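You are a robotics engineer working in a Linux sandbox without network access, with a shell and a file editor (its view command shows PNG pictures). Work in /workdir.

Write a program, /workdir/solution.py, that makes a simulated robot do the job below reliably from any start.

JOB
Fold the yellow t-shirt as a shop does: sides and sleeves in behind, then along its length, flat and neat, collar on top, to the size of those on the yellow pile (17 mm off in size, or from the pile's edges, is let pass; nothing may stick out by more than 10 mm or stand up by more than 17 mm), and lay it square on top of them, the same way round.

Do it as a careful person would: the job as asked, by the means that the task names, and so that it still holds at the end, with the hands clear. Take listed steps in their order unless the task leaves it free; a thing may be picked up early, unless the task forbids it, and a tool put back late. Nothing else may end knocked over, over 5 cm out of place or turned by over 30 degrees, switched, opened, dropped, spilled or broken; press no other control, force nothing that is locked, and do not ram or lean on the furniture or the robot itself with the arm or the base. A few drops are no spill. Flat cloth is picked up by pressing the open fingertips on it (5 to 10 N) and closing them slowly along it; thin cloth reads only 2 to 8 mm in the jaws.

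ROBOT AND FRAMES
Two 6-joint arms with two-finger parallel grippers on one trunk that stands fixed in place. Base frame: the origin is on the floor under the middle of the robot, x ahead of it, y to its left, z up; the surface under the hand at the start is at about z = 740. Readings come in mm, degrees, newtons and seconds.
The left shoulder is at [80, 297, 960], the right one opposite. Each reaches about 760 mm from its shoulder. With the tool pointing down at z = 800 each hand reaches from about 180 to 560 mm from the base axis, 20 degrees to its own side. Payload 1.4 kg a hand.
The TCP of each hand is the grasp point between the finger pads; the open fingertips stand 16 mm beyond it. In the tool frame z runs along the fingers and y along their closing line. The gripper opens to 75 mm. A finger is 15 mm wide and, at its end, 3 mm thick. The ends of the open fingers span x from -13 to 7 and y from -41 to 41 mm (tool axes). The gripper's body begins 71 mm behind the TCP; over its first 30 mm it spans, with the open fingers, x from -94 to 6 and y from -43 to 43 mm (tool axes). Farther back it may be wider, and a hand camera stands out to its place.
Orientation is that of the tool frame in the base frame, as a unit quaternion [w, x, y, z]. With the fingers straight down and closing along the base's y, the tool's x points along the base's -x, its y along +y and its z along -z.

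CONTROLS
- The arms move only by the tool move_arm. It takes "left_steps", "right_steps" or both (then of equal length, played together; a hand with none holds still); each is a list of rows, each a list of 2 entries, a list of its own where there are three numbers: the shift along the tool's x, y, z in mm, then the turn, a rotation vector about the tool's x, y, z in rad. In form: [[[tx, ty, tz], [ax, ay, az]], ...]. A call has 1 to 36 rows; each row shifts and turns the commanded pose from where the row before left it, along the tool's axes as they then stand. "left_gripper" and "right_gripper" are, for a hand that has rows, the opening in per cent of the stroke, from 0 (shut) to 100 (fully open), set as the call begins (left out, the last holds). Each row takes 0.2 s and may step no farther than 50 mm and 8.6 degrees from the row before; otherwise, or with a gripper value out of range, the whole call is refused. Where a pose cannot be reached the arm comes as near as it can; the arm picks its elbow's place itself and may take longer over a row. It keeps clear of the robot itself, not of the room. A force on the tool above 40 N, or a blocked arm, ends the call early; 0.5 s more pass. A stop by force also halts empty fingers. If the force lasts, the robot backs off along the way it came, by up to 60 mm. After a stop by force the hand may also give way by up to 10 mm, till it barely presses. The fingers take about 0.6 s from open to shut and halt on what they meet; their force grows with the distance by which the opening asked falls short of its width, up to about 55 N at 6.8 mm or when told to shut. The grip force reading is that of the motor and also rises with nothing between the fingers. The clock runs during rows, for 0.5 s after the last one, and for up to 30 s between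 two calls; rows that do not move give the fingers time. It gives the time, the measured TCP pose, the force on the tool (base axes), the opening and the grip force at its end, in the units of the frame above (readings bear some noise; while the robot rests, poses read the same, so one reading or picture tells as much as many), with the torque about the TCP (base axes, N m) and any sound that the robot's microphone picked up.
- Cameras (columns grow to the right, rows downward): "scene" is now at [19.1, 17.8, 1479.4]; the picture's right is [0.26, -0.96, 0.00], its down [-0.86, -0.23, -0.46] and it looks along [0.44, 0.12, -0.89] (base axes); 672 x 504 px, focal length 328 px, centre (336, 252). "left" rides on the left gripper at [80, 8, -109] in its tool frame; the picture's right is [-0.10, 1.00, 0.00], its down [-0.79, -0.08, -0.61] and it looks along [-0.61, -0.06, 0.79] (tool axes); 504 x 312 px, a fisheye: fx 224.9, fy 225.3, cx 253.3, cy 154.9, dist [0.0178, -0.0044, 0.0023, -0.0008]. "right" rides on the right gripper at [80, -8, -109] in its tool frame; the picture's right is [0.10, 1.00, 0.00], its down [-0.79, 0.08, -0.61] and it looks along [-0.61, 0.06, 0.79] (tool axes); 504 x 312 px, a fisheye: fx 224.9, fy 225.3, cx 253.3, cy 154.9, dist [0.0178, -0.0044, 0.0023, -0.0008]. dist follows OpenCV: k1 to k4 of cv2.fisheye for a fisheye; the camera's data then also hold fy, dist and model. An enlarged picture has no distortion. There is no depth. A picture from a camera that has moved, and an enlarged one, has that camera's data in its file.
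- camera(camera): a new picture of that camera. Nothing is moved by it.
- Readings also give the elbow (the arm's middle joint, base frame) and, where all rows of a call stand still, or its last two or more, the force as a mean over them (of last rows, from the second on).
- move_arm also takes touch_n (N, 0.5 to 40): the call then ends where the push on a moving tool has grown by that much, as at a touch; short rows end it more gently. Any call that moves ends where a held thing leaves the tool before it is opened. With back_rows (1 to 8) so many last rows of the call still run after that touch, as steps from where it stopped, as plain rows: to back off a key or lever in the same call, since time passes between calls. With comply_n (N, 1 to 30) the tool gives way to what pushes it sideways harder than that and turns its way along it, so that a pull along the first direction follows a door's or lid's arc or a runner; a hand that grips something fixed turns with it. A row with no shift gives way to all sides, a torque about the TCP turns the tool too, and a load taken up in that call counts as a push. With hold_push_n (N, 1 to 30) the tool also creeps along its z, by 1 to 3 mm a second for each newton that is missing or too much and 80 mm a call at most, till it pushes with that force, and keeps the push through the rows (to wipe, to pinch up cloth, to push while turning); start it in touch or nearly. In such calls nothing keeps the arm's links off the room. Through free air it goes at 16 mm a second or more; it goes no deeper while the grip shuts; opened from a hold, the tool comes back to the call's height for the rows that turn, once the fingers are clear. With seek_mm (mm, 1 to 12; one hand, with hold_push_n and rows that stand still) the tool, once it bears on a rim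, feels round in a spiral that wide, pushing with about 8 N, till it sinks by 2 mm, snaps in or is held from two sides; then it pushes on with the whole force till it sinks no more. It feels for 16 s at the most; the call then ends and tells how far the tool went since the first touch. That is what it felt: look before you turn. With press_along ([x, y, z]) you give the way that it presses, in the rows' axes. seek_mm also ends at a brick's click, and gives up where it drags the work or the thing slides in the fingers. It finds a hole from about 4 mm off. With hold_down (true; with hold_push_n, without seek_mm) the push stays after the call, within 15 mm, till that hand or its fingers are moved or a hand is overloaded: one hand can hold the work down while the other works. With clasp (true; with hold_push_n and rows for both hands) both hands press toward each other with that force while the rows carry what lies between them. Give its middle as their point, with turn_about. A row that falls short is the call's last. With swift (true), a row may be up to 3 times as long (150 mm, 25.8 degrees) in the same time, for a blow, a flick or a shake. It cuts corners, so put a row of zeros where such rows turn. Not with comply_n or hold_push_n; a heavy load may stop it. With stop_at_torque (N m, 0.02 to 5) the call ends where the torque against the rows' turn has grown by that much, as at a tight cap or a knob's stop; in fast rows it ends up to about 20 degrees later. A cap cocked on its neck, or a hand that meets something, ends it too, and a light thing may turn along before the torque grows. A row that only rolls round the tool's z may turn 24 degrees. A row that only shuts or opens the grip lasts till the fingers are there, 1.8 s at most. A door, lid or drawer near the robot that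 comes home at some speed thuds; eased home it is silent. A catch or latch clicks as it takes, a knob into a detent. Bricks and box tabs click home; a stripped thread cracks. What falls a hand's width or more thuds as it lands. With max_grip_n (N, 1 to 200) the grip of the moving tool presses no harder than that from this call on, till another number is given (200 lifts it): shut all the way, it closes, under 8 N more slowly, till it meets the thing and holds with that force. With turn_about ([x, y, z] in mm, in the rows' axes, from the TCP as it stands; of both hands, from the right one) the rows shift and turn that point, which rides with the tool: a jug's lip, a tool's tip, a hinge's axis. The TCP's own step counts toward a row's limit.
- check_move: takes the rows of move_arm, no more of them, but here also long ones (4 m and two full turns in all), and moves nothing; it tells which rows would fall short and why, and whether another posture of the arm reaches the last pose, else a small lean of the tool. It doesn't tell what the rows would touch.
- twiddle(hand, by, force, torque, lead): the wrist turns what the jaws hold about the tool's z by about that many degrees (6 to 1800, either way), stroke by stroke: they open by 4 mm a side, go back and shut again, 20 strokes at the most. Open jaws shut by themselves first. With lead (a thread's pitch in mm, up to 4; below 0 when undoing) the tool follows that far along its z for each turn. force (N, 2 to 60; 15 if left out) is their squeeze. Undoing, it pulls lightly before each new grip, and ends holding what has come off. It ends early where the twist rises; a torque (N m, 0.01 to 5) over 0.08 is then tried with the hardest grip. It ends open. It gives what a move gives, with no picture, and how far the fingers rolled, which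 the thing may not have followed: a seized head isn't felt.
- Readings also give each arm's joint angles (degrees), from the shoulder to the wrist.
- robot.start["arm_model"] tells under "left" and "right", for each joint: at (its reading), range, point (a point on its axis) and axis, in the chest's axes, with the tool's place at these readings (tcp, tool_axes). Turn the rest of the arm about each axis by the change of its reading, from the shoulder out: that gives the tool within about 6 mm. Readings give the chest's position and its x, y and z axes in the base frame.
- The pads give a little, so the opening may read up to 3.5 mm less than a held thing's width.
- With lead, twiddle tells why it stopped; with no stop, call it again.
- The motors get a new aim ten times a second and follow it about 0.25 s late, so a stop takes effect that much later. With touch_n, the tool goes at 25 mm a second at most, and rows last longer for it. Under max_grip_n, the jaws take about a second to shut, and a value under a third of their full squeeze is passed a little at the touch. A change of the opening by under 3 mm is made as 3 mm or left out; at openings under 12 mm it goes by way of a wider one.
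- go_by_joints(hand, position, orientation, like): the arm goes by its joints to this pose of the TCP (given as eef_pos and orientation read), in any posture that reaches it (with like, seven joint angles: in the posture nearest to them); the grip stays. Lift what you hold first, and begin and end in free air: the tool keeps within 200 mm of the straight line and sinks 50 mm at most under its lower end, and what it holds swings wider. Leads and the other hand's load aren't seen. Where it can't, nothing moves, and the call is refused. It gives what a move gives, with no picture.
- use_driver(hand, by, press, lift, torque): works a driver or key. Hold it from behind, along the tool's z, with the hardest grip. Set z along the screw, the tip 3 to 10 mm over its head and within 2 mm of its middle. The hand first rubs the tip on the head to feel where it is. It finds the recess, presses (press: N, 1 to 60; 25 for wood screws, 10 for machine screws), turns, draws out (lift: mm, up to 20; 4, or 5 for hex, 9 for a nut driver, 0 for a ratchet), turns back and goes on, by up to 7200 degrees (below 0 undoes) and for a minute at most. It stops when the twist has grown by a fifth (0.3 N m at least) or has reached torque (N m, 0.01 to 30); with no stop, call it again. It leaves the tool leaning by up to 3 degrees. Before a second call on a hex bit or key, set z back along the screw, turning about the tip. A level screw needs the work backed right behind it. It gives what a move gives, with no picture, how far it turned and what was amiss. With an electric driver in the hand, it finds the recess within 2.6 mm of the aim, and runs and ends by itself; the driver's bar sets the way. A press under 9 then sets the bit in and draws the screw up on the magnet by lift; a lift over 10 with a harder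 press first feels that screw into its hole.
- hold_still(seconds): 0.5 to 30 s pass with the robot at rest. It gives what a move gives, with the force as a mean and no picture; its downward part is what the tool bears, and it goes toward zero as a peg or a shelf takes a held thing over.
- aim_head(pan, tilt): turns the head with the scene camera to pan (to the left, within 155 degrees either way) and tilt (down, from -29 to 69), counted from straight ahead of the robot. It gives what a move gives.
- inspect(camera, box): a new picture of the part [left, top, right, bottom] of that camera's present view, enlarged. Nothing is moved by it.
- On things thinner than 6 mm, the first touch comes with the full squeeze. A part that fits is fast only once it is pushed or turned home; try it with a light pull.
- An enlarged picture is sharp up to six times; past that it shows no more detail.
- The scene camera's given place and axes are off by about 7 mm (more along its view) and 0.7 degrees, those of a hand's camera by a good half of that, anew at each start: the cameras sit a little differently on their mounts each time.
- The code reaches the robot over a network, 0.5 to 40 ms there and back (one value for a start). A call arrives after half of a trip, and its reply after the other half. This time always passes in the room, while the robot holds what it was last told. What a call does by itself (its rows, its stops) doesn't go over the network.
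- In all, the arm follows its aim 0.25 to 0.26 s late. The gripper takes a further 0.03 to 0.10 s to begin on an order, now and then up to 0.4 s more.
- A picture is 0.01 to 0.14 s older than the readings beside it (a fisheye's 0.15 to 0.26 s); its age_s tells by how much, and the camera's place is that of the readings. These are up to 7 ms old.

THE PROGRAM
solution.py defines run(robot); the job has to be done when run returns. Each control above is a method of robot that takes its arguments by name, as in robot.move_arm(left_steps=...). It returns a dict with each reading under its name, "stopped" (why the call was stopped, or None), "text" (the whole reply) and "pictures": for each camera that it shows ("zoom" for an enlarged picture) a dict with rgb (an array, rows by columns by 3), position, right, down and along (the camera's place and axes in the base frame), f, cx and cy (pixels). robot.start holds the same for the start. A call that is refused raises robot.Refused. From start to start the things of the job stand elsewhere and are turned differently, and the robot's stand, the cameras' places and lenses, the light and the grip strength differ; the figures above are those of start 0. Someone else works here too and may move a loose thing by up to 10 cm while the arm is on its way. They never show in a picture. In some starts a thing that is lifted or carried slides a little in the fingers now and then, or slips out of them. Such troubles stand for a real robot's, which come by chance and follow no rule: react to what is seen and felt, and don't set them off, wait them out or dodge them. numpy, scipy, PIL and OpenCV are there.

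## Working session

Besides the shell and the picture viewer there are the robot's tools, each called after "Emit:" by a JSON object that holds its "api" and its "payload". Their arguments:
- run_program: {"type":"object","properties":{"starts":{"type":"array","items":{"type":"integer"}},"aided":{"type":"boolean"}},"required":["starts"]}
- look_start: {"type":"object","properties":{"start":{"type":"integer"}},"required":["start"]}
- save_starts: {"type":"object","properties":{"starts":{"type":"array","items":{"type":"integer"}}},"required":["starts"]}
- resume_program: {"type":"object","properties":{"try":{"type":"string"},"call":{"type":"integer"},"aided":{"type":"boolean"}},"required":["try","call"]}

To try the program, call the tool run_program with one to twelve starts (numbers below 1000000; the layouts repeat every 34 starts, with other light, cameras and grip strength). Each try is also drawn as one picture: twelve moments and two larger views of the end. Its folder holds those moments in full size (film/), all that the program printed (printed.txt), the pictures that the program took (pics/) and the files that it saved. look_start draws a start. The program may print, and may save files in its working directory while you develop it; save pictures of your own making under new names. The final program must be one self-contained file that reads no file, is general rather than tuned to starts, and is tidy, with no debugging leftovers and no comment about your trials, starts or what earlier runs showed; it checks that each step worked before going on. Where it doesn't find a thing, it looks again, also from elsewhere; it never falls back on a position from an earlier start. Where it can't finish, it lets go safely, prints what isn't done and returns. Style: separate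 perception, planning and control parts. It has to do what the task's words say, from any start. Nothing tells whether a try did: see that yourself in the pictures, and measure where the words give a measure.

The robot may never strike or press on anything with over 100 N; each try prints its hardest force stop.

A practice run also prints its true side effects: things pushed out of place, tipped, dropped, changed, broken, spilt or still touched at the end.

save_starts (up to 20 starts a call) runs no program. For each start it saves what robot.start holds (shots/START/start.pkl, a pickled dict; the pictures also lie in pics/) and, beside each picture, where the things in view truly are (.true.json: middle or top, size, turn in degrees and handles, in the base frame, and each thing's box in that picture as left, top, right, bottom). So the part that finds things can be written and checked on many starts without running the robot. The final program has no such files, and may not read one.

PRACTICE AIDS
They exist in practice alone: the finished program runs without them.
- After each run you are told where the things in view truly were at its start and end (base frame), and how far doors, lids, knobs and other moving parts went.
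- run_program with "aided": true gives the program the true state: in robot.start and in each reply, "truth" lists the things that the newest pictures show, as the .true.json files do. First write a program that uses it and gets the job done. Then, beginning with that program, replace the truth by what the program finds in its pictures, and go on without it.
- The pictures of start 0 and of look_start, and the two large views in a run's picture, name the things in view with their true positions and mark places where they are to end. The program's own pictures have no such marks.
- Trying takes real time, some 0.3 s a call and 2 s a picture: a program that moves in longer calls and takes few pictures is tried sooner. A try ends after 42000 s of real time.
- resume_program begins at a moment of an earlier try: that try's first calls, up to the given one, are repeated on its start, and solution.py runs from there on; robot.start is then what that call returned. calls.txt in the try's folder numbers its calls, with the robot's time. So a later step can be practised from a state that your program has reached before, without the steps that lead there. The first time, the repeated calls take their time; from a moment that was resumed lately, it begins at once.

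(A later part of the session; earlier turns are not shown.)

```bash
cd /workdir; ls dev; wc -l dev/*.py | tail -80
```

```text
base.py
coll.pkl
ctl.py
ctl0.py
ctl1.py
dbg.py
f1.py
f3.py
fake.py
fit1.py
fit2.py
fit3.py
fit4.py
fit5.py
fit6.py
fit7.py
fit8.py
fit9.py
head.py
job0.py
job1.py
job10.py
job11.py
job2.py
job3.py
job4.py
job5.py
job6.py
job7.py
job8.py
job9.py
kin.py
kin0.py
kin1.py
kin2.py
kin3.py
mk.sh
off.py
p10.py
p11.py
p12.py
p13.py
p14.py
p15.py
p16.py
p17.py
p18.py
p19.py
p2.py
p20.py
p3.py
p4.py
p5.py
p6.py
p7.py
p8.py
p9.py
p9a.py
per.py
per2.py
per3.py
pk.py
probe1.py
reach.py
sheet.py
stereo.py
t1.py
t10.py
t11.py
t12.py
t13.py
t14.py
t15.py
t16.py
t17.py
t18.py
t19.py
t2.py
t20.py
t21.py
t22.py
t23.py
t24.py
t25.py
t26.py
t27.py
t28.py
t3.py
t30.py
t31.py
t32.py
t33.py
t34.py
t35.py
t36.py
t37.py
t38.py
t39.py
t4.py
t40.py
t41.py
t42.py
t43.py
t44.py
t45.py
t46.py
t47.py
t48.py
t5.py
t6.py
t7.py
t8.py
t9.py
tops.py
viz.py
zs.py
    16 dev/off.py
    58 dev/p10.py
    73 dev/p11.py
    64 dev/p12.py
    19 dev/p13.py
    74 dev/p14.py
    68 dev/p15.py
    49 dev/p16.py
    51 dev/p17.py
    52 dev/p18.py
    53 dev/p19.py
    21 dev/p2.py
    30 dev/p20.py
    22 dev/p3.py
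    23 dev/p4.py
   137 dev/p5.py
    41 dev/p6.py
    26 dev/p7.py
    38 dev/p8.py
    51 dev/p9.py
    18 dev/p9a.py
   358 dev/per.py
    57 dev/per2.py
    71 dev/per3.py
    12 dev/pk.py
    20 dev/probe1.py
    17 dev/reach.py
    48 dev/sheet.py
    65 dev/stereo.py
    19 dev/t1.py
    16 dev/t10.py
    15 dev/t11.py
    16 dev/t12.py
    13 dev/t13.py
    16 dev/t14.py
    12 dev/t15.py
    18 dev/t16.py
    19 dev/t17.py
    15 dev/t18.py
    15 dev/t19.py
    21 dev/t2.py
    29 dev/t20.py
    29 dev/t21.py
    29 dev/t22.py
    28 dev/t23.py
    16 dev/t24.py
    16 dev/t25.py
    11 dev/t26.py
    10 dev/t27.py
    23 dev/t28.py
    19 dev/t3.py
    20 dev/t30.py
    16 dev/t31.py
    15 dev/t32.py
    12 dev/t33.py
    16 dev/t34.py
    16 dev/t35.py
    14 dev/t36.py
    28 dev/t37.py
     7 dev/t38.py
    27 dev/t39.py
    22 dev/t4.py
    15 dev/t40.py
     8 dev/t41.py
    10 dev/t42.py
    29 dev/t43.py
    35 dev/t44.py
    20 dev/t45.py
     9 dev/t46.py
    18 dev/t47.py
    13 dev/t48.py
     8 dev/t5.py
    10 dev/t6.py
    26 dev/t7.py
     6 dev/t8.py
    11 dev/t9.py
    15 dev/tops.py
    54 dev/viz.py
    11 dev/zs.py
  7536 total
```

```bash
cd /workdir/dev; cat f1.py | head -420
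```

```text
"""Folds the yellow t-shirt as a shop does and lays it square on the pile.

The shirt is turned, laid on its face with one side folded in, folded on the other side and along its length, and then
drawn onto the pile and squared up. Lengths are in mm and angles in degrees; joint angles and rotation vectors are in
radians. The parts of this file: geometry, perception, planning (arms, cloth), control, and the job itself.
"""
import copy
from dataclasses import astuple, dataclass, replace

import cv2
import numpy as np
from scipy import ndimage
from scipy.optimize import least_squares
from scipy.spatial import cKDTree
from scipy.spatial.transform import Rotation as Rot


class Setback(Exception):
    """A step has gone wrong; another look and another try may mend it."""


# ---------------------------------------------------------------- geometry

def wrap(degrees):
    return (degrees + 180) % 360 - 180


def direction(degrees):
    return np.array([np.cos(np.radians(degrees)), np.sin(np.radians(degrees))])


def bearing(way):
    return np.degrees(np.arctan2(way[..., 1], way[..., 0]))


def rotated(point, degrees):
    return point[0] * direction(degrees) + point[1] * direction(degrees + 90)


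def rectangle(u0, u1, half_width):
    return np.array([(u0, half_width), (u0, -half_width), (u1, -half_width), (u1, half_width)], float)


def mirrored(half):
    """The whole outline from its left half, which ends on the middle line."""
    return np.vstack([half, np.array(half[-2::-1]) * (1, -1)])


def along_outline(outline, spacing):
    return np.vstack([np.linspace(a, b, max(1, int(np.linalg.norm(b - a) / spacing)), endpoint=False)
                      for a, b in zip(outline, np.roll(outline, -1, 0))])


def signed_area(ring):
    return (ring[:, 0] * np.roll(ring[:, 1], -1) - ring[:, 1] * np.roll(ring[:, 0], -1)).sum() / 2


def outward_normals(ring, reach):
    tangent = np.roll(ring, -reach, 0) - np.roll(ring, reach, 0)
    tangent /= np.linalg.norm(tangent, axis=1, keepdims=True) + 1e-9
    return np.sign(signed_area(ring)) * tangent[:, ::-1] * (1, -1)


def line_fit(x, y):
    """Slope and offset of a line through the points, little swayed by bumps."""
    fit = np.polyfit(x, y, 1)
    for _ in range(5):
        fit = np.polyfit(x, y, 1, w=1 / np.hypot(1, (y - np.polyval(fit, x)) / 3))
    return fit


class Frame:
    """A shirt's place on the table: u runs toward the collar from the middle of the other end, v to the left."""

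    def __init__(self, origin, angle):
        self.origin, self.angle = np.array(origin, float), float(angle)
        self.u, self.v = direction(angle), direction(angle + 90)

    @classmethod
    def through(cls, point, xy, angle):
        """The frame at this angle whose point (u, v) lies at xy."""
        return cls(xy - rotated(point, angle), angle)

    def at(self, u, v):
        return self.origin + np.multiply.outer(u, self.u) + np.multiply.outer(v, self.v)

    def put(self, points):
        return self.at(*np.moveaxis(np.asarray(points, float), -1, 0))

    def local(self, xy):
        return (np.asarray(xy) - self.origin) @ np.array([self.u, self.v]).T

    def moved(self, shift, turn=0.0, about=(0, 0)):
        """The frame with its point `about` shifted along u and v, and turned about that point."""
        return Frame.through(about, self.put(np.add(about, shift)), self.angle + turn)


TABLE_Z = 740.0
PLATE = np.array([[-120.0, -415.0, 820.0], [163.0, 415.0, 882.0]])      # the box that carries the arms

OPEN_MIDDLE = (216.0, 0.0)
OPEN_OUTLINE = mirrored([(0, 164.5), (259, 165), (261, 169), (251, 195), (252, 204), (330, 256), (339, 255), (363, 216),
                         (388, 170), (406, 127), (430, 65), (442, 53), (433, 42), (428, 22), (427, 0)])
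FIRST_FOLD = np.array([(0.0, 96.0), (418.0, 99.0)])        # its line, on the shirt lying face down
FLAPPED_OUTLINE = np.vstack([FIRST_FOLD, OPEN_OUTLINE[OPEN_OUTLINE[:, 1] < 80]])

FOLDED_LENGTH, FOLDED_WIDTH = 229.0, 189.0
FOLDED_MIDDLE = (112.0, 0.0)
PILE_OUTLINE = mirrored([(1, 50), (9, 85), (25, 91), (200, 91), (204, 88), (213, 62), (221, 50), (214, 38), (210, 0)])
PILE_MIDDLE = (110.0, 0.0)
PILE_TOP_Z, PILE_RIM_Z = 782.0, 768.0       # where cloth comes to lie on the pile, and where its outline is widest
PRINT_HEIGHT = 22.0                         # of the folded shirt's print over what the shirt lies on


# ---------------------------------------------------------------- perception

class Camera:
    """A picture with its lens and its pose in the base frame."""

    def __init__(self, picture):
        self.rgb = picture["rgb"]
        self.position = np.array(picture["position"], float)
        axes = np.array([picture["right"], picture["down"], picture["along"]], float).T
        self.axes = Rot.from_matrix(axes).as_matrix()
        self.focal = np.array([picture["f"], picture.get("fy", picture["f"])], float)
        self.centre = np.array([picture["cx"], picture["cy"]], float) - 0.5
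        self.dist = np.array(picture["dist"]) if picture.get("model") == "fisheye" else None

    def moved(self, change, pivot):
        """The camera shifted by change[:3] and turned by the rotation vector change[3:] about the pivot."""
        other, turn = copy.copy(self), Rot.from_rotvec(change[3:]).as_matrix()
        other.position = pivot + turn @ (self.position - pivot) + change[:3]
        other.axes = turn @ self.axes
        return other

    def _bend(self, angle):
        return 1 + sum(k * angle ** (2 * i + 2) for i, k in enumerate(self.dist))

    def project(self, points):
        local = (np.asarray(points, float) - self.position) @ self.axes
        if self.dist is None:
            return self.centre + self.focal * local[..., :2] / local[..., 2:]
        radius = np.linalg.norm(local[..., :2], axis=-1, keepdims=True) + 1e-9
        angle = np.arctan2(radius, local[..., 2:])
        return self.centre + self.focal * local[..., :2] / radius * angle * self._bend(angle)

    def pixels(self, xy, z):
        return self.project(np.concatenate([xy, np.full_like(xy[..., :1], z)], -1)).astype(np.float32)

    def local_rays(self, pixels):
        flat = (np.asarray(pixels, float) - self.centre) / self.focal
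        if self.dist is None:
            rays = np.concatenate([flat, np.ones_like(flat[..., :1])], -1)
            return rays / np.linalg.norm(rays, axis=-1, keepdims=True)
        angle = radius = np.linalg.norm(flat, axis=-1, keepdims=True) + 1e-9
        for _ in range(5):
            angle = radius / self._bend(angle)
        return np.concatenate([flat / radius * np.sin(angle), np.cos(angle)], -1)

    def hit(self, local_rays, z):
        """Where rays meet the level plane at height z."""
        rays = local_rays @ self.axes.T
        return self.position[:2] + rays[:, :2] * ((z - self.position[2]) / np.minimum(rays[:, 2], -0.02))[:, None]

    def seen_at(self, xy, z, plane):
        """Where points at height z appear in a view from above that is drawn for the height of the plane."""
        foot, height = self.position[:2], self.position[2]
        return foot + (xy - foot) * (height - plane) / (height - z)


class Grid:
    """The cells of a view from above: rows run against x, columns against y."""

    X, Y, CELL = (960, 60), (700, -760), 1.5

    def __init__(self):
        self.xy = np.stack(np.meshgrid(np.arange(*self.X, -self.CELL), np.arange(*self.Y, -self.CELL), indexing="ij"), -1)

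    def index(self, xy):
        """(column, row) of base-frame points."""
        return (self.xy[0, 0] - xy)[..., ::-1] / self.CELL

    def point(self, index):
        return self.xy[0, 0] - self.CELL * np.asarray(index, float)[..., ::-1]

    def fill(self, polygon):
        mask = np.zeros(self.xy.shape[:2], np.uint8)
        cv2.fillPoly(mask, [np.round(self.index(polygon) * 16).astype(np.int32)], 1, shift=4)
        return mask > 0

    def sample(self, image, xy):
        at = self.index(xy)
        return ndimage.map_coordinates(image, [at[..., 1], at[..., 0]], order=1, mode="nearest")

    def area(self, mask):
        return mask.sum() * self.CELL ** 2

    def contour(self, mask):
        contours, _ = cv2.findContours(mask.astype(np.uint8), cv2.RETR_EXTERNAL, cv2.CHAIN_APPROX_NONE)
        return self.point(max(contours, key=len)[:, 0])

    def distance(self, mask):
        """The signed distance to the edge of the mask, below zero inside."""
        mask = mask.astype(np.uint8)
        outside = cv2.distanceTransform(1 - mask, cv2.DIST_L2, cv2.DIST_MASK_PRECISE)
        inside = cv2.distanceTransform(mask, cv2.DIST_L2, cv2.DIST_MASK_PRECISE)
        return cv2.GaussianBlur((outside - inside + mask - 0.5) * self.CELL, (0, 0), 1.0)


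GRID = Grid()


def linear_light(rgb, blur):
    """The logarithm of each colour's light with the tone curve undone, so that sun and shade differ by a constant."""
    level = cv2.GaussianBlur(rgb.astype(np.float32), (0, 0), blur)
    return np.log((level + 6) / (268 - level))


def yellowness(rgb):
    light = linear_light(rgb, 0.8)
    return light[..., 1] - light[..., 2]


def brightness(rgb, blur=0.8):
    return cv2.GaussianBlur(rgb.max(2).astype(np.float32), (0, 0), blur)


def cloth_level(values):
    """The yellowness half way between the table's and the cloth's."""
    level = 0.8
    for _ in range(3):
        if min((values > level).sum(), (values < level).sum()) < 50:
            break
        level = (np.median(values[values > level]) + np.median(values[values < level])) / 2
    return float(np.clip(level, 0.55, 1.15))


def ink(rgb):
    """1 on the shirt's print, which is darker and less red than the cloth round it; 0 on cloth, table and robot."""
    light = linear_light(rgb, 1.0)
    red, yellow = light[..., 0] - light[..., 1], light[..., 1] - light[..., 2]
    cloth = (yellow > 0.8) & (light[..., 0] > -1.15)
    if not cloth.any():
        return np.zeros_like(red)
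    pale = np.clip((np.median(red[cloth]) - red - 0.15) / 0.3, 0, 1)
    coloured = np.clip((yellow - 0.2 * np.median(yellow[cloth])) / 0.1, 0, 1)
    return pale * coloured * (light[..., 1] < np.percentile(light[..., 1][cloth], 80))


def edge_rays(camera):
    """Rays (camera axes) down to the places where cloth meets table, leaving out the dark robot."""
    yellow, bright = yellowness(camera.rgb), brightness(camera.rgb)
    level = cloth_level(yellow[bright > 70])
    cloth = yellow > level
    if not (cloth & (bright > 70)).any():
        return np.zeros((0, 3))
    usable = ~ndimage.binary_dilation(bright < 0.5 * np.percentile(bright[cloth & (bright > 70)], 25), iterations=4)
    pixels = []
    for axis, (a, b) in enumerate(((np.s_[:, :-1], np.s_[:, 1:]), (np.s_[:-1], np.s_[1:]))):
        rows, columns = np.nonzero((cloth[a] != cloth[b]) & usable[a])
        found = np.c_[columns, rows].astype(float)
        first, second = yellow[a][rows, columns], yellow[b][rows, columns]
        found[:, axis] += (level - first) / (second - first)
        pixels.append(found)
    rays = camera.local_rays(np.vstack(pixels))
    return rays[rays @ camera.axes[2] < -0.15]


def register(camera, field, z, prior, pivot):
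    """Move the camera till the cloth edges that it sees lie on those of the distance field.

    Gives the move, its covariance, and which edge points then agree.
    """
    rays = edge_rays(camera)
    rays = rays[np.abs(GRID.sample(field, camera.hit(rays, z))) < 80]
    rays = rays[::max(1, len(rays) // 500)]
    change, belief = np.zeros(6), np.linalg.inv(prior)
    if len(rays) < 30:
        return change, prior, np.zeros(1, bool)

    def gaps(move):
        return GRID.sample(field, camera.moved(move, pivot).hit(rays, z))

    for width in (40, 30, 20, 14, 10, 7, 5, 4, 3, 2.5, 2, 2, 2):
        gap = gaps(change)
        slope = np.array([(gaps(change + step) - gap) / step.sum() for step in np.diag([0.3] * 3 + [0.001] * 3)]).T
        noise = np.maximum(np.linalg.norm(slope[:, 3:], axis=1) / camera.focal[0], 1.0)
        weight = 1 / (1 + (gap / noise / width) ** 2) ** 2 / (2 * noise * width) ** 2
        normal = slope.T @ (weight[:, None] * slope) + belief
        change = change - np.linalg.solve(normal, slope.T @ (weight * gap) + belief @ change)
    return change, np.linalg.inv(normal), np.abs(gap) < 2.5 * noise


def fingertip_pixel(camera, expected):
    """The point of the dark finger near the expected pixel, or None where it doesn't stand out."""
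    left, top = np.round(expected).astype(int) - 24
    window = brightness(camera.rgb, 0.7)[top:top + 60, left:left + 49]
    finger, ground = np.percentile(window[-15:], 10), np.percentile(window[:8], 10)
    labels, _ = ndimage.label(window < (finger + ground) / 2)
    if ground < 1.7 * finger + 10 or not labels[-1].any():
        return None
    rows, columns = np.nonzero(labels == np.bincount(labels[-1])[1:].argmax() + 1)
    point = rows <= rows.min() + 2
    if rows.min() < 3 or point.sum() > 24:
        return None
    return np.array([columns[point].mean() + left, rows.min() + top])


class View:
    """A picture redrawn from above, as if all that it shows lay at height z."""

    def __init__(self, camera, z):
        self.camera, self.z, self.pixels = camera, z, camera.pixels(GRID.xy, z)
        self.seen = self.render(np.ones(camera.rgb.shape[:2], np.float32)) > 0.999
        yellow = self.render(yellowness(camera.rgb))
        colour = cv2.GaussianBlur(self.render(camera.rgb.astype(np.float32)), (0, 0), 2)
        lit = colour.max(2) > 45
        cloth = (yellow > cloth_level(yellow[lit])) & lit & (colour[..., 1] > 0.56 * colour[..., 0])
        self.cloth = ndimage.binary_fill_holes(ndimage.binary_opening(cloth, iterations=2))

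    def render(self, image):
        return cv2.remap(image, self.pixels, None, cv2.INTER_LINEAR)

    def patch(self, polygon, where=True):
        """The patch of cloth that covers most of the polygon; empty if there is none."""
        labels, _ = ndimage.label(self.cloth & where)
        counts = np.bincount(labels[GRID.fill(polygon)], minlength=2)[1:]
        return (labels == counts.argmax() + 1) & (counts.max() > 500)

    def shows_all_of(self, mask):
        return self.seen[ndimage.binary_dilation(mask, iterations=3)].all()


def match_outline(evidence, outline, angles):
    """The frame in which the outline holds most of the evidence and has least of it around."""
    step, size, middle = 4, 60, (outline[:, 0].max() / 2, 0)
    coarse = cv2.resize(evidence.astype(np.float32), None, fx=1 / step, fy=1 / step, interpolation=cv2.INTER_AREA)
    coarse = cv2.copyMakeBorder(coarse, size, size, size, size, cv2.BORDER_CONSTANT, value=-0.5)
    matches = []
    for angle in angles:
        shape = Frame((0, 0), angle).put(outline - middle)
        body = np.zeros((2 * size + 1, 2 * size + 1), np.uint8)
        cv2.fillPoly(body, [np.round(size - shape[:, ::-1] / (GRID.CELL * step)).astype(np.int32)], 1)
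        rim = cv2.dilate(body, np.ones((7, 7), np.uint8)) - body
        _, score, _, place = cv2.minMaxLoc(cv2.matchTemplate(coarse, body - rim.astype(np.float32), cv2.TM_CCORR))
        matches.append((score, angle, place))
    _, angle, place = max(matches)
    return Frame.through(middle, GRID.point((np.array(place) + 0.5) * step), angle)


def find_pile(view, shirt):
    """The frame of the pile's top shirt, or None. What lies in the polygon `shirt` is left out."""
    camera = view.camera
    plate = rectangle(*PLATE[:, 0], PLATE[1, 1])
    unknown = ndimage.binary_dilation(GRID.fill(camera.seen_at(shirt, TABLE_Z, view.z)), iterations=5)
    unknown |= GRID.fill(camera.seen_at(plate, PLATE[1, 2], view.z))
    rough = match_outline(np.where(unknown, -0.1, view.cloth - 0.5), PILE_OUTLINE, range(-90, 90, 4))
    field, points = GRID.distance(view.cloth & ~unknown), along_outline(PILE_OUTLINE, 4)
    rim = rough.put(points)
    facing = ((camera.position[:2] - rim) * outward_normals(rim, 3)).sum(1) > 0
    clear = GRID.sample(GRID.distance(unknown), rim) > 20
    if clear.mean() < 0.4:
        return None

    def gaps(x):
        """Sides that face the camera stand out from the table at their foot, and less exactly."""
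        edge = Frame(x[:2], x[2]).put(points)
        edge[facing] = camera.seen_at(edge[facing], TABLE_Z + 4, view.z)
        return (GRID.sample(field, edge) * np.where(facing, 0.3, 1.0))[clear]

    x = np.r_[rough.origin, rough.angle]
    for width in (12, 3):
        x = least_squares(gaps, x, loss="cauchy", f_scale=width, x_scale=[1, 1, 0.4]).x
    return Frame(x[:2], x[2]) if (np.abs(gaps(x)) < 6).mean() > 0.75 else None


class Shirt:
    """The shirt as it was seen at one stage of the folding."""

    def __init__(self, stage, view, mask):
        self.stage, self.view, self.mask, self.field = stage, view, mask, GRID.distance(mask)

    def _cells(self, frame, u, v):
        return GRID.sample(self.mask.astype(np.float32), frame.at(*np.meshgrid(u, v, indexing="ij"))) > 0.5

    def side_edge(self, frame, side, u_range):
        """u and v along the cloth's left (side 1) or right (side -1) edge."""
        u, v = np.arange(*u_range, dtype=float), np.arange(-300.0, 300.0)
        cells = self._cells(frame, u, v)
        return u[cells.any(1)], side * np.where(cells[cells.any(1)], side * v, -np.inf).max(1)

    def end_edge(self, frame, end, v_range):
        """v and u along the cloth's collar end (end 1) or other end (end -1)."""
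        u, v = np.arange(-60.0, 520.0), np.arange(*v_range, dtype=float)
        cells = self._cells(frame, u, v).T
        return v[cells.any(1)], end * np.where(cells[cells.any(1)], end * u, -np.inf).max(1)


class SpreadShirt(Shirt):
    """A shirt lying wide. Its outline is bent smoothly onto the cloth's edge, to tell where each point has got to."""

    KNOTS = np.array([(u, v) for u in (0, 110, 220, 330, 440) for v in (-260, -130, 0, 130, 260)], float)
    FREEDOM = np.r_[40, 25, 25, [9] * len(KNOTS)]

    def __init__(self, stage, view, mask, guess):
        super().__init__(stage, view, mask)
        self.guess, self.weights = guess, np.zeros((len(self.FREEDOM), 2))
        points, edge = along_outline(stage.outline, 5), guess.local(GRID.contour(mask))
        edge, edge_normals, basis = edge[::3], outward_normals(edge, 4)[::3], self._basis(points)
        for width in (30, 30, 20, 20, 14, 10, 10, 7, 7, 5, 5, 4, 4):
            bent = points + basis @ self.weights
            normals = outward_normals(bent, 1)
            ours, theirs = np.c_[bent, width * normals], np.c_[edge, width * edge_normals]
            i = np.r_[np.arange(len(bent)), cKDTree(ours).query(theirs)[1]]
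            j = np.r_[cKDTree(theirs).query(ours)[1], np.arange(len(edge))]
            gaps = np.linalg.norm(edge[j] - bent[i], axis=1)
            trust = 1 / (1 + (gaps / width) ** 2) / width
            ways = np.vstack([normals[i], 0.15 * normals[i, ::-1] * (1, -1)]) * np.tile(trust, 2)[:, None]
            rows = (np.tile(basis[i], (2, 1))[:, :, None] * ways[:, None]).reshape(len(ways), -1)
            wanted = (np.tile(edge[j] - points[i], (2, 1)) * ways).sum(1)
```

```bash
cd /workdir/dev; sed -n 420,900p f1.py
```

```text
            wanted = (np.tile(edge[j] - points[i], (2, 1)) * ways).sum(1)
            self.weights = np.linalg.solve(rows.T @ rows + 4 * np.eye(rows.shape[1]), rows.T @ wanted).reshape(-1, 2)
        self.fits = (gaps < 8).mean() > 0.72 and np.abs(self.weights[1:]).max() < 3.5
        hem, collar = self.at((0, 0)), self.at((430, 0))
        self.frame = Frame(hem, guess.angle + wrap(bearing(collar - hem) - guess.angle))
        note(f"{stage.name}: shift {guess.local(hem)} {self.frame.angle - guess.angle:.1f} share {(gaps < 8).mean():.2f} strain {np.abs(self.weights[1:]).max():.1f} at {self.frame.put(OPEN_MIDDLE)} {self.frame.angle:.1f}")
        keep(stage.name, view, self.frame, [self.at(along_outline(stage.outline, 10))])

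    def _basis(self, points):
        bumps = np.exp(-((points[..., None, :] - self.KNOTS) ** 2).sum(-1) / (2 * 110 ** 2))
        return np.concatenate([np.ones_like(points[..., :1]), (points - (220, 0)) / 200, bumps], -1) * self.FREEDOM

    def at(self, points):
        points = np.asarray(points, float)
        return self.guess.put(points + self._basis(points) @ self.weights)


class FoldedShirt(Shirt):
    """A shirt with both sides folded in: its frame runs along them."""

    def __init__(self, stage, view, mask, guess):
        super().__init__(stage, view, mask)
        length = stage.outline[:, 0].max()
        frame = Frame.through((length / 2, 0), GRID.xy[mask].mean(0), guess.angle)
        for _ in range(3):
            slope, offset = np.mean([line_fit(*self.side_edge(frame, side, (20, length - 45))) for side in (1, -1)], 0)
            frame = frame.moved((0, offset), np.degrees(np.arctan(slope)))
            frame = frame.moved((np.median(self.end_edge(frame, -1, (-70, 70))[1]), 0))
        self.frame = Frame(frame.origin, wrap(frame.angle))
        self.sides = {side: self.side_edge(frame, side, (10, length - 35)) for side in (1, -1)}
        self.collar_end = self.end_edge(frame, 1, (-85, 85))
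        self.length = np.percentile(self.collar_end[1], 95)
        self.width = np.median(self.sides[1][1]) - np.median(self.sides[-1][1])
        self.fits = abs(self.length - length) < 50 and abs(self.width - FOLDED_WIDTH) < 40
        ring = frame.local(GRID.contour(mask))
        self.rim = np.c_[ring, outward_normals(ring, 5)][::2]
        note(f"{stage.name}: at {frame.origin} {frame.angle:.1f} shift {guess.local(frame.origin)} {frame.angle - guess.angle:.1f} left {self.sides[1][1][::int(length / 10)]} right {self.sides[-1][1][::int(length / 10)]} end {self.length:.0f} width {self.width:.0f} {self.collar_end[1][::17]}")
        keep(stage.name, view, frame, [frame.put(stage.outline)], z=view.z, u=(-40, length + 30), v=(-150, 150))

    def side_at(self, side, u):
        return float(np.interp(u, *self.sides[side]))


class Packet(FoldedShirt):
    """The fully folded shirt. Where its edges don't stand out, it is followed by its print."""

    PRINT_U, PRINT_V = (6, 170), (-57, 58)

    def __init__(self, stage, view, mask, guess):
        super().__init__(stage, view, mask, guess)
        # A thick thing seen at a slant looks larger than it is; two heights together leave its true outline.
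        self.field = GRID.distance(mask & View(view.camera, view.z - 4).cloth & View(view.camera, view.z + 4).cloth)
        self.template = self._print(view.camera, ink(view.camera.rgb), self.frame, TABLE_Z + PRINT_HEIGHT, 0)

    def _print(self, camera, image, frame, z, margin):
        u, v = (np.arange(a - margin, b + margin, GRID.CELL) for a, b in (self.PRINT_U, self.PRINT_V))
        pixels = camera.pixels(frame.at(*np.meshgrid(u, v, indexing="ij")), z)
        return cv2.GaussianBlur(cv2.remap(image, pixels, None, cv2.INTER_LINEAR), (0, 0), 1.2)

    def find_print(self, camera, guess, reach=45, turn=24):
        """The shirt's frame on the pile as its print tells it, or None."""
        image, found = ink(camera.rgb), []
        for angle in np.arange(-turn, turn + 1, 1.5):
            frame = guess.moved((0, 0), angle, FOLDED_MIDDLE)
            seen = self._print(camera, image, frame, PILE_TOP_Z + PRINT_HEIGHT, reach)
            scores = np.nan_to_num(cv2.matchTemplate(seen, self.template, cv2.TM_CCOEFF_NORMED))
            _, score, _, place = cv2.minMaxLoc(scores)
            found.append((score, frame.angle, *frame.put(np.array(place[::-1]) * GRID.CELL - reach + FOLDED_MIDDLE)))
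        found = np.array(found)
        _, angle, *middle = np.average(found, 0, np.exp((found[:, 0] - found[:, 0].max()) / 0.015))
        note(f"  print {guess.local(middle) - FOLDED_MIDDLE} {angle - guess.angle:.1f} score {found[:, 0].max():.2f}")
        return Frame.through(FOLDED_MIDDLE, middle, angle) if found[:, 0].max() > 0.45 else None

    def find_on_pile(self, camera, bare, guess):
        """The shirt's frame on the pile, seen from above, or None. `bare` is the distance field of the pile alone.

        The print gives a first idea; then the outlines of shirt and pile together have to make the one that is seen.
        """
        printed = self.find_print(camera, guess)
        if printed is None:
            return None
        rays = edge_rays(camera)
        heights = np.interp(printed.local(camera.hit(rays, PILE_TOP_Z + 12))[:, 0], (150, 215), (PRINT_HEIGHT - 2, 7))
        edge = printed.local(camera.hit(rays, PILE_TOP_Z + heights)) - FOLDED_MIDDLE
        to_pile = GRID.sample(bare, camera.hit(rays, PILE_RIM_Z))
        near = np.nonzero((np.minimum(to_pile, GRID.sample(self.field, self.frame.put(edge + FOLDED_MIDDLE))) < 25)
                          & (to_pile > -8))[0]
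        if len(near) < 100:
            return printed
        edge, to_pile = edge[near[::len(near) // 100]], to_pile[near[::len(near) // 100]]
        steps = np.arange(-20, 21, 2.0)
        moves = np.stack(np.meshgrid(steps, steps, steps[::2] / 2), -1).reshape(-1, 3)
        shifted, (cos, sin) = edge - moves[:, None, :2], direction(moves[:, 2:])
        points = np.stack([shifted[..., 0] * cos + shifted[..., 1] * sin, shifted[..., 1] * cos - shifted[..., 0] * sin], -1)
        gaps = np.minimum(GRID.sample(self.field, self.frame.put(points + FOLDED_MIDDLE)), to_pile)
        costs = 12 * np.log1p((gaps / 4) ** 2).mean(1) + ((moves / (7, 7, 4)) ** 2).sum(1) / 2
        move = np.average(moves, 0, np.exp(costs.min() - costs))
        note(f"  union {move} cost {costs.min():.1f} overhang {np.percentile(to_pile, [50, 90, 98])}")
        return printed.moved(move[:2], move[2], FOLDED_MIDDLE)


@dataclass(eq=False)
class Stage:
    """A stage of the folding: the shirt's outline, the height at which it shows, and how it is measured."""
    name: str
    outline: np.ndarray
    z: float
    kind: type


OPEN = Stage("open", OPEN_OUTLINE, TABLE_Z + 2, SpreadShirt)
FLAPPED = Stage("folded on one side", FLAPPED_OUTLINE, TABLE_Z + 2, SpreadShirt)
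STRIP = Stage("folded on both sides", rectangle(0, 430, FOLDED_WIDTH / 2), TABLE_Z + 6, FoldedShirt)
PACKET = Stage("folded", rectangle(0, 225, FOLDED_WIDTH / 2), TABLE_Z + 14, Packet)


def follow_edges(view, mask, rim, guess, reach, turn):
    """The frame in which the rim (u, v, outward normal) lies on the cloth's edge, or None. The robot may hide some."""
    bright = view.render(brightness(view.camera.rgb, 1.0))
    dark = ndimage.binary_dilation(bright < 0.5 * np.percentile(bright[mask], 25), iterations=3) & ~mask
    field, dark, points, normals = GRID.distance(mask), dark.astype(np.float32), rim[:, :2], rim[:, 2:]

    def place(x):
        return guess.moved(x[:2], x[2], points.mean(0))

    def gaps(x):
        hidden = GRID.sample(dark, place(x).put(points + 5 * normals)) > 0.5
        return np.where(hidden, 4.0, GRID.sample(field, place(x).put(points)))

    def fit(x, width):
        return least_squares(gaps, x, loss="cauchy", f_scale=width, x_scale=[1, 1, 0.6], max_nfev=15)

    shifts = (-0.6 * reach, 0, 0.6 * reach)
    starts = sorted(((du, dv, angle) for du in shifts for dv in shifts for angle in (-turn / 2, turn / 2)),
                    key=lambda x: np.minimum(np.abs(gaps(x)), 25).sum())
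    x = fit(min((fit(x, 6) for x in starts[:3]), key=lambda result: result.cost).x, 2.5).x
    note(f"  edges {x} share {(np.abs(gaps(x)) < 3.5).mean():.2f}")
    sound = (np.abs(gaps(x)) < 3.5).mean() > 0.35 and np.hypot(*x[:2]) < 1.6 * reach and abs(x[2]) < 2 * turn
    return place(x) if sound else None


class Eyes:
    """Finds the shirt and the pile with the scene camera."""

    AIMS = ((-10, 60), (-24, 64), (4, 56), (-10, 60))      # of the head: pan and tilt

    def __init__(self, robot):
        self.robot, self.scene, self.pile, self.pile_view = robot, None, None, None

    def close_up(self, polygon, z):
        """An enlarged view of the polygon."""
        pixels, size = self.scene.pixels(polygon, z), np.array(self.scene.rgb.shape[1::-1])
        half = min((np.ptp(pixels, axis=0) / size).max(), 1) * size / 2
        middle = np.clip((pixels.max(0) + pixels.min(0)) / 2, half, size - half)
        box = [int(x) for x in np.r_[middle - half, middle + half]]
        view = View(Camera(self.robot.inspect(camera="scene", box=box)["pictures"]["zoom"]), z)
        view.polygon = polygon
        return view

    def _view_round(self, stage, frame):
        length, half_width = stage.outline.max(0)
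        return self.close_up(frame.put(rectangle(-60, length + 60, 300 if stage.kind is SpreadShirt else 200)), stage.z)

    def _off_pile(self):
        return True if self.pile is None else ~GRID.fill(self.pile.put(rectangle(-12, 232, 104)))

    def _measure(self, stage, guess):
        view = self._view_round(stage, guess)
        mask = view.patch(guess.put(stage.outline), self._off_pile())
        note(f"  area {GRID.area(mask) / abs(signed_area(stage.outline)):.2f} whole {view.shows_all_of(mask)}")
        if not (0.8 < GRID.area(mask) / abs(signed_area(stage.outline)) < 1.22 and view.shows_all_of(mask)):
            return None
        shirt = stage.kind(stage, view, mask, guess)
        return shirt if shirt.fits else None

    def find(self, stage, guess=None):
        """The shirt at this stage, or None. If it isn't where it is guessed to be, the whole table is searched."""
        shirt = guess and self._measure(stage, guess)
        angles = range(-180, 180, 4) if stage is OPEN else guess.angle + np.arange(-40, 41, 4)
        for pan, tilt in self.AIMS:
            if shirt:
                break
            self.robot.aim_head(pan=pan, tilt=tilt)
            self.scene = Camera(self.robot.camera(camera="scene")["pictures"]["scene"])
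            rough = match_outline((View(self.scene, stage.z).cloth & self._off_pile()) - 0.5, stage.outline, angles)
            pile = find_pile(View(self.scene, PILE_RIM_Z), rough.put(stage.outline))
            note(f"SEARCH {stage.name} aim {pan} rough {rough.origin} {rough.angle:.0f} pile {pile and (pile.put(PILE_MIDDLE), round(pile.angle, 1))}")
            if pile:
                self.pile, shirt = pile, None
                shirt = self._measure(stage, rough)
        return shirt

    def find_pile_again(self, shirt):
        """Look closely at the pile, and all over the table if it isn't there. Gives the shirt as it was last seen."""
        for _ in range(2):
            self.pile_view = self.close_up(self.pile.put(rectangle(-120, 350, 220)), PILE_RIM_Z)
            pile = find_pile(self.pile_view, shirt.frame.put(rectangle(0, shirt.length, shirt.width / 2 + 5)))
            if pile:
                self.pile = pile
                note(f"PILE {pile.put((108, 0))} {pile.angle:.1f}")
                return shirt
            shirt = self.search(shirt.stage, shirt.frame.angle) or shirt
        raise Setback("the pile can't be found")

    def check_unmoved(self, view):
        """Make sure that no cloth has come to lie where the view showed none."""
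        now = self.close_up(view.polygon, view.z)
        new = ndimage.binary_opening(now.cloth & view.seen & (GRID.distance(view.cloth) > 8), iterations=2)
        note(f"  new cloth {GRID.area(new):.0f}")
        if GRID.area(new) > 1500:
            raise Setback("something on the table has been moved")

    def follow(self, shirt, part, guess, reach, turn):
        """The frame of a folded shirt that is being pulled, from the part of its rim that lies on the table; or None."""
        rim = shirt.rim[part]
        around = guess.put(rim[:, :2].mean(0) + rectangle(-150, 150, 150))
        view = self.close_up(around, shirt.stage.z)
        mask = view.patch(guess.put(rim[:, :2] - 30 * rim[:, 2:]))
        found = follow_edges(view, mask, rim, guess, reach, turn) if mask.any() else None
        keep("follow", view, guess, [(found or guess).put(rim[i:i + 1, :2]) for i in range(0, len(rim), 2)], z=view.z, u=(-90, 330), v=(-190, 190))
        return found
```

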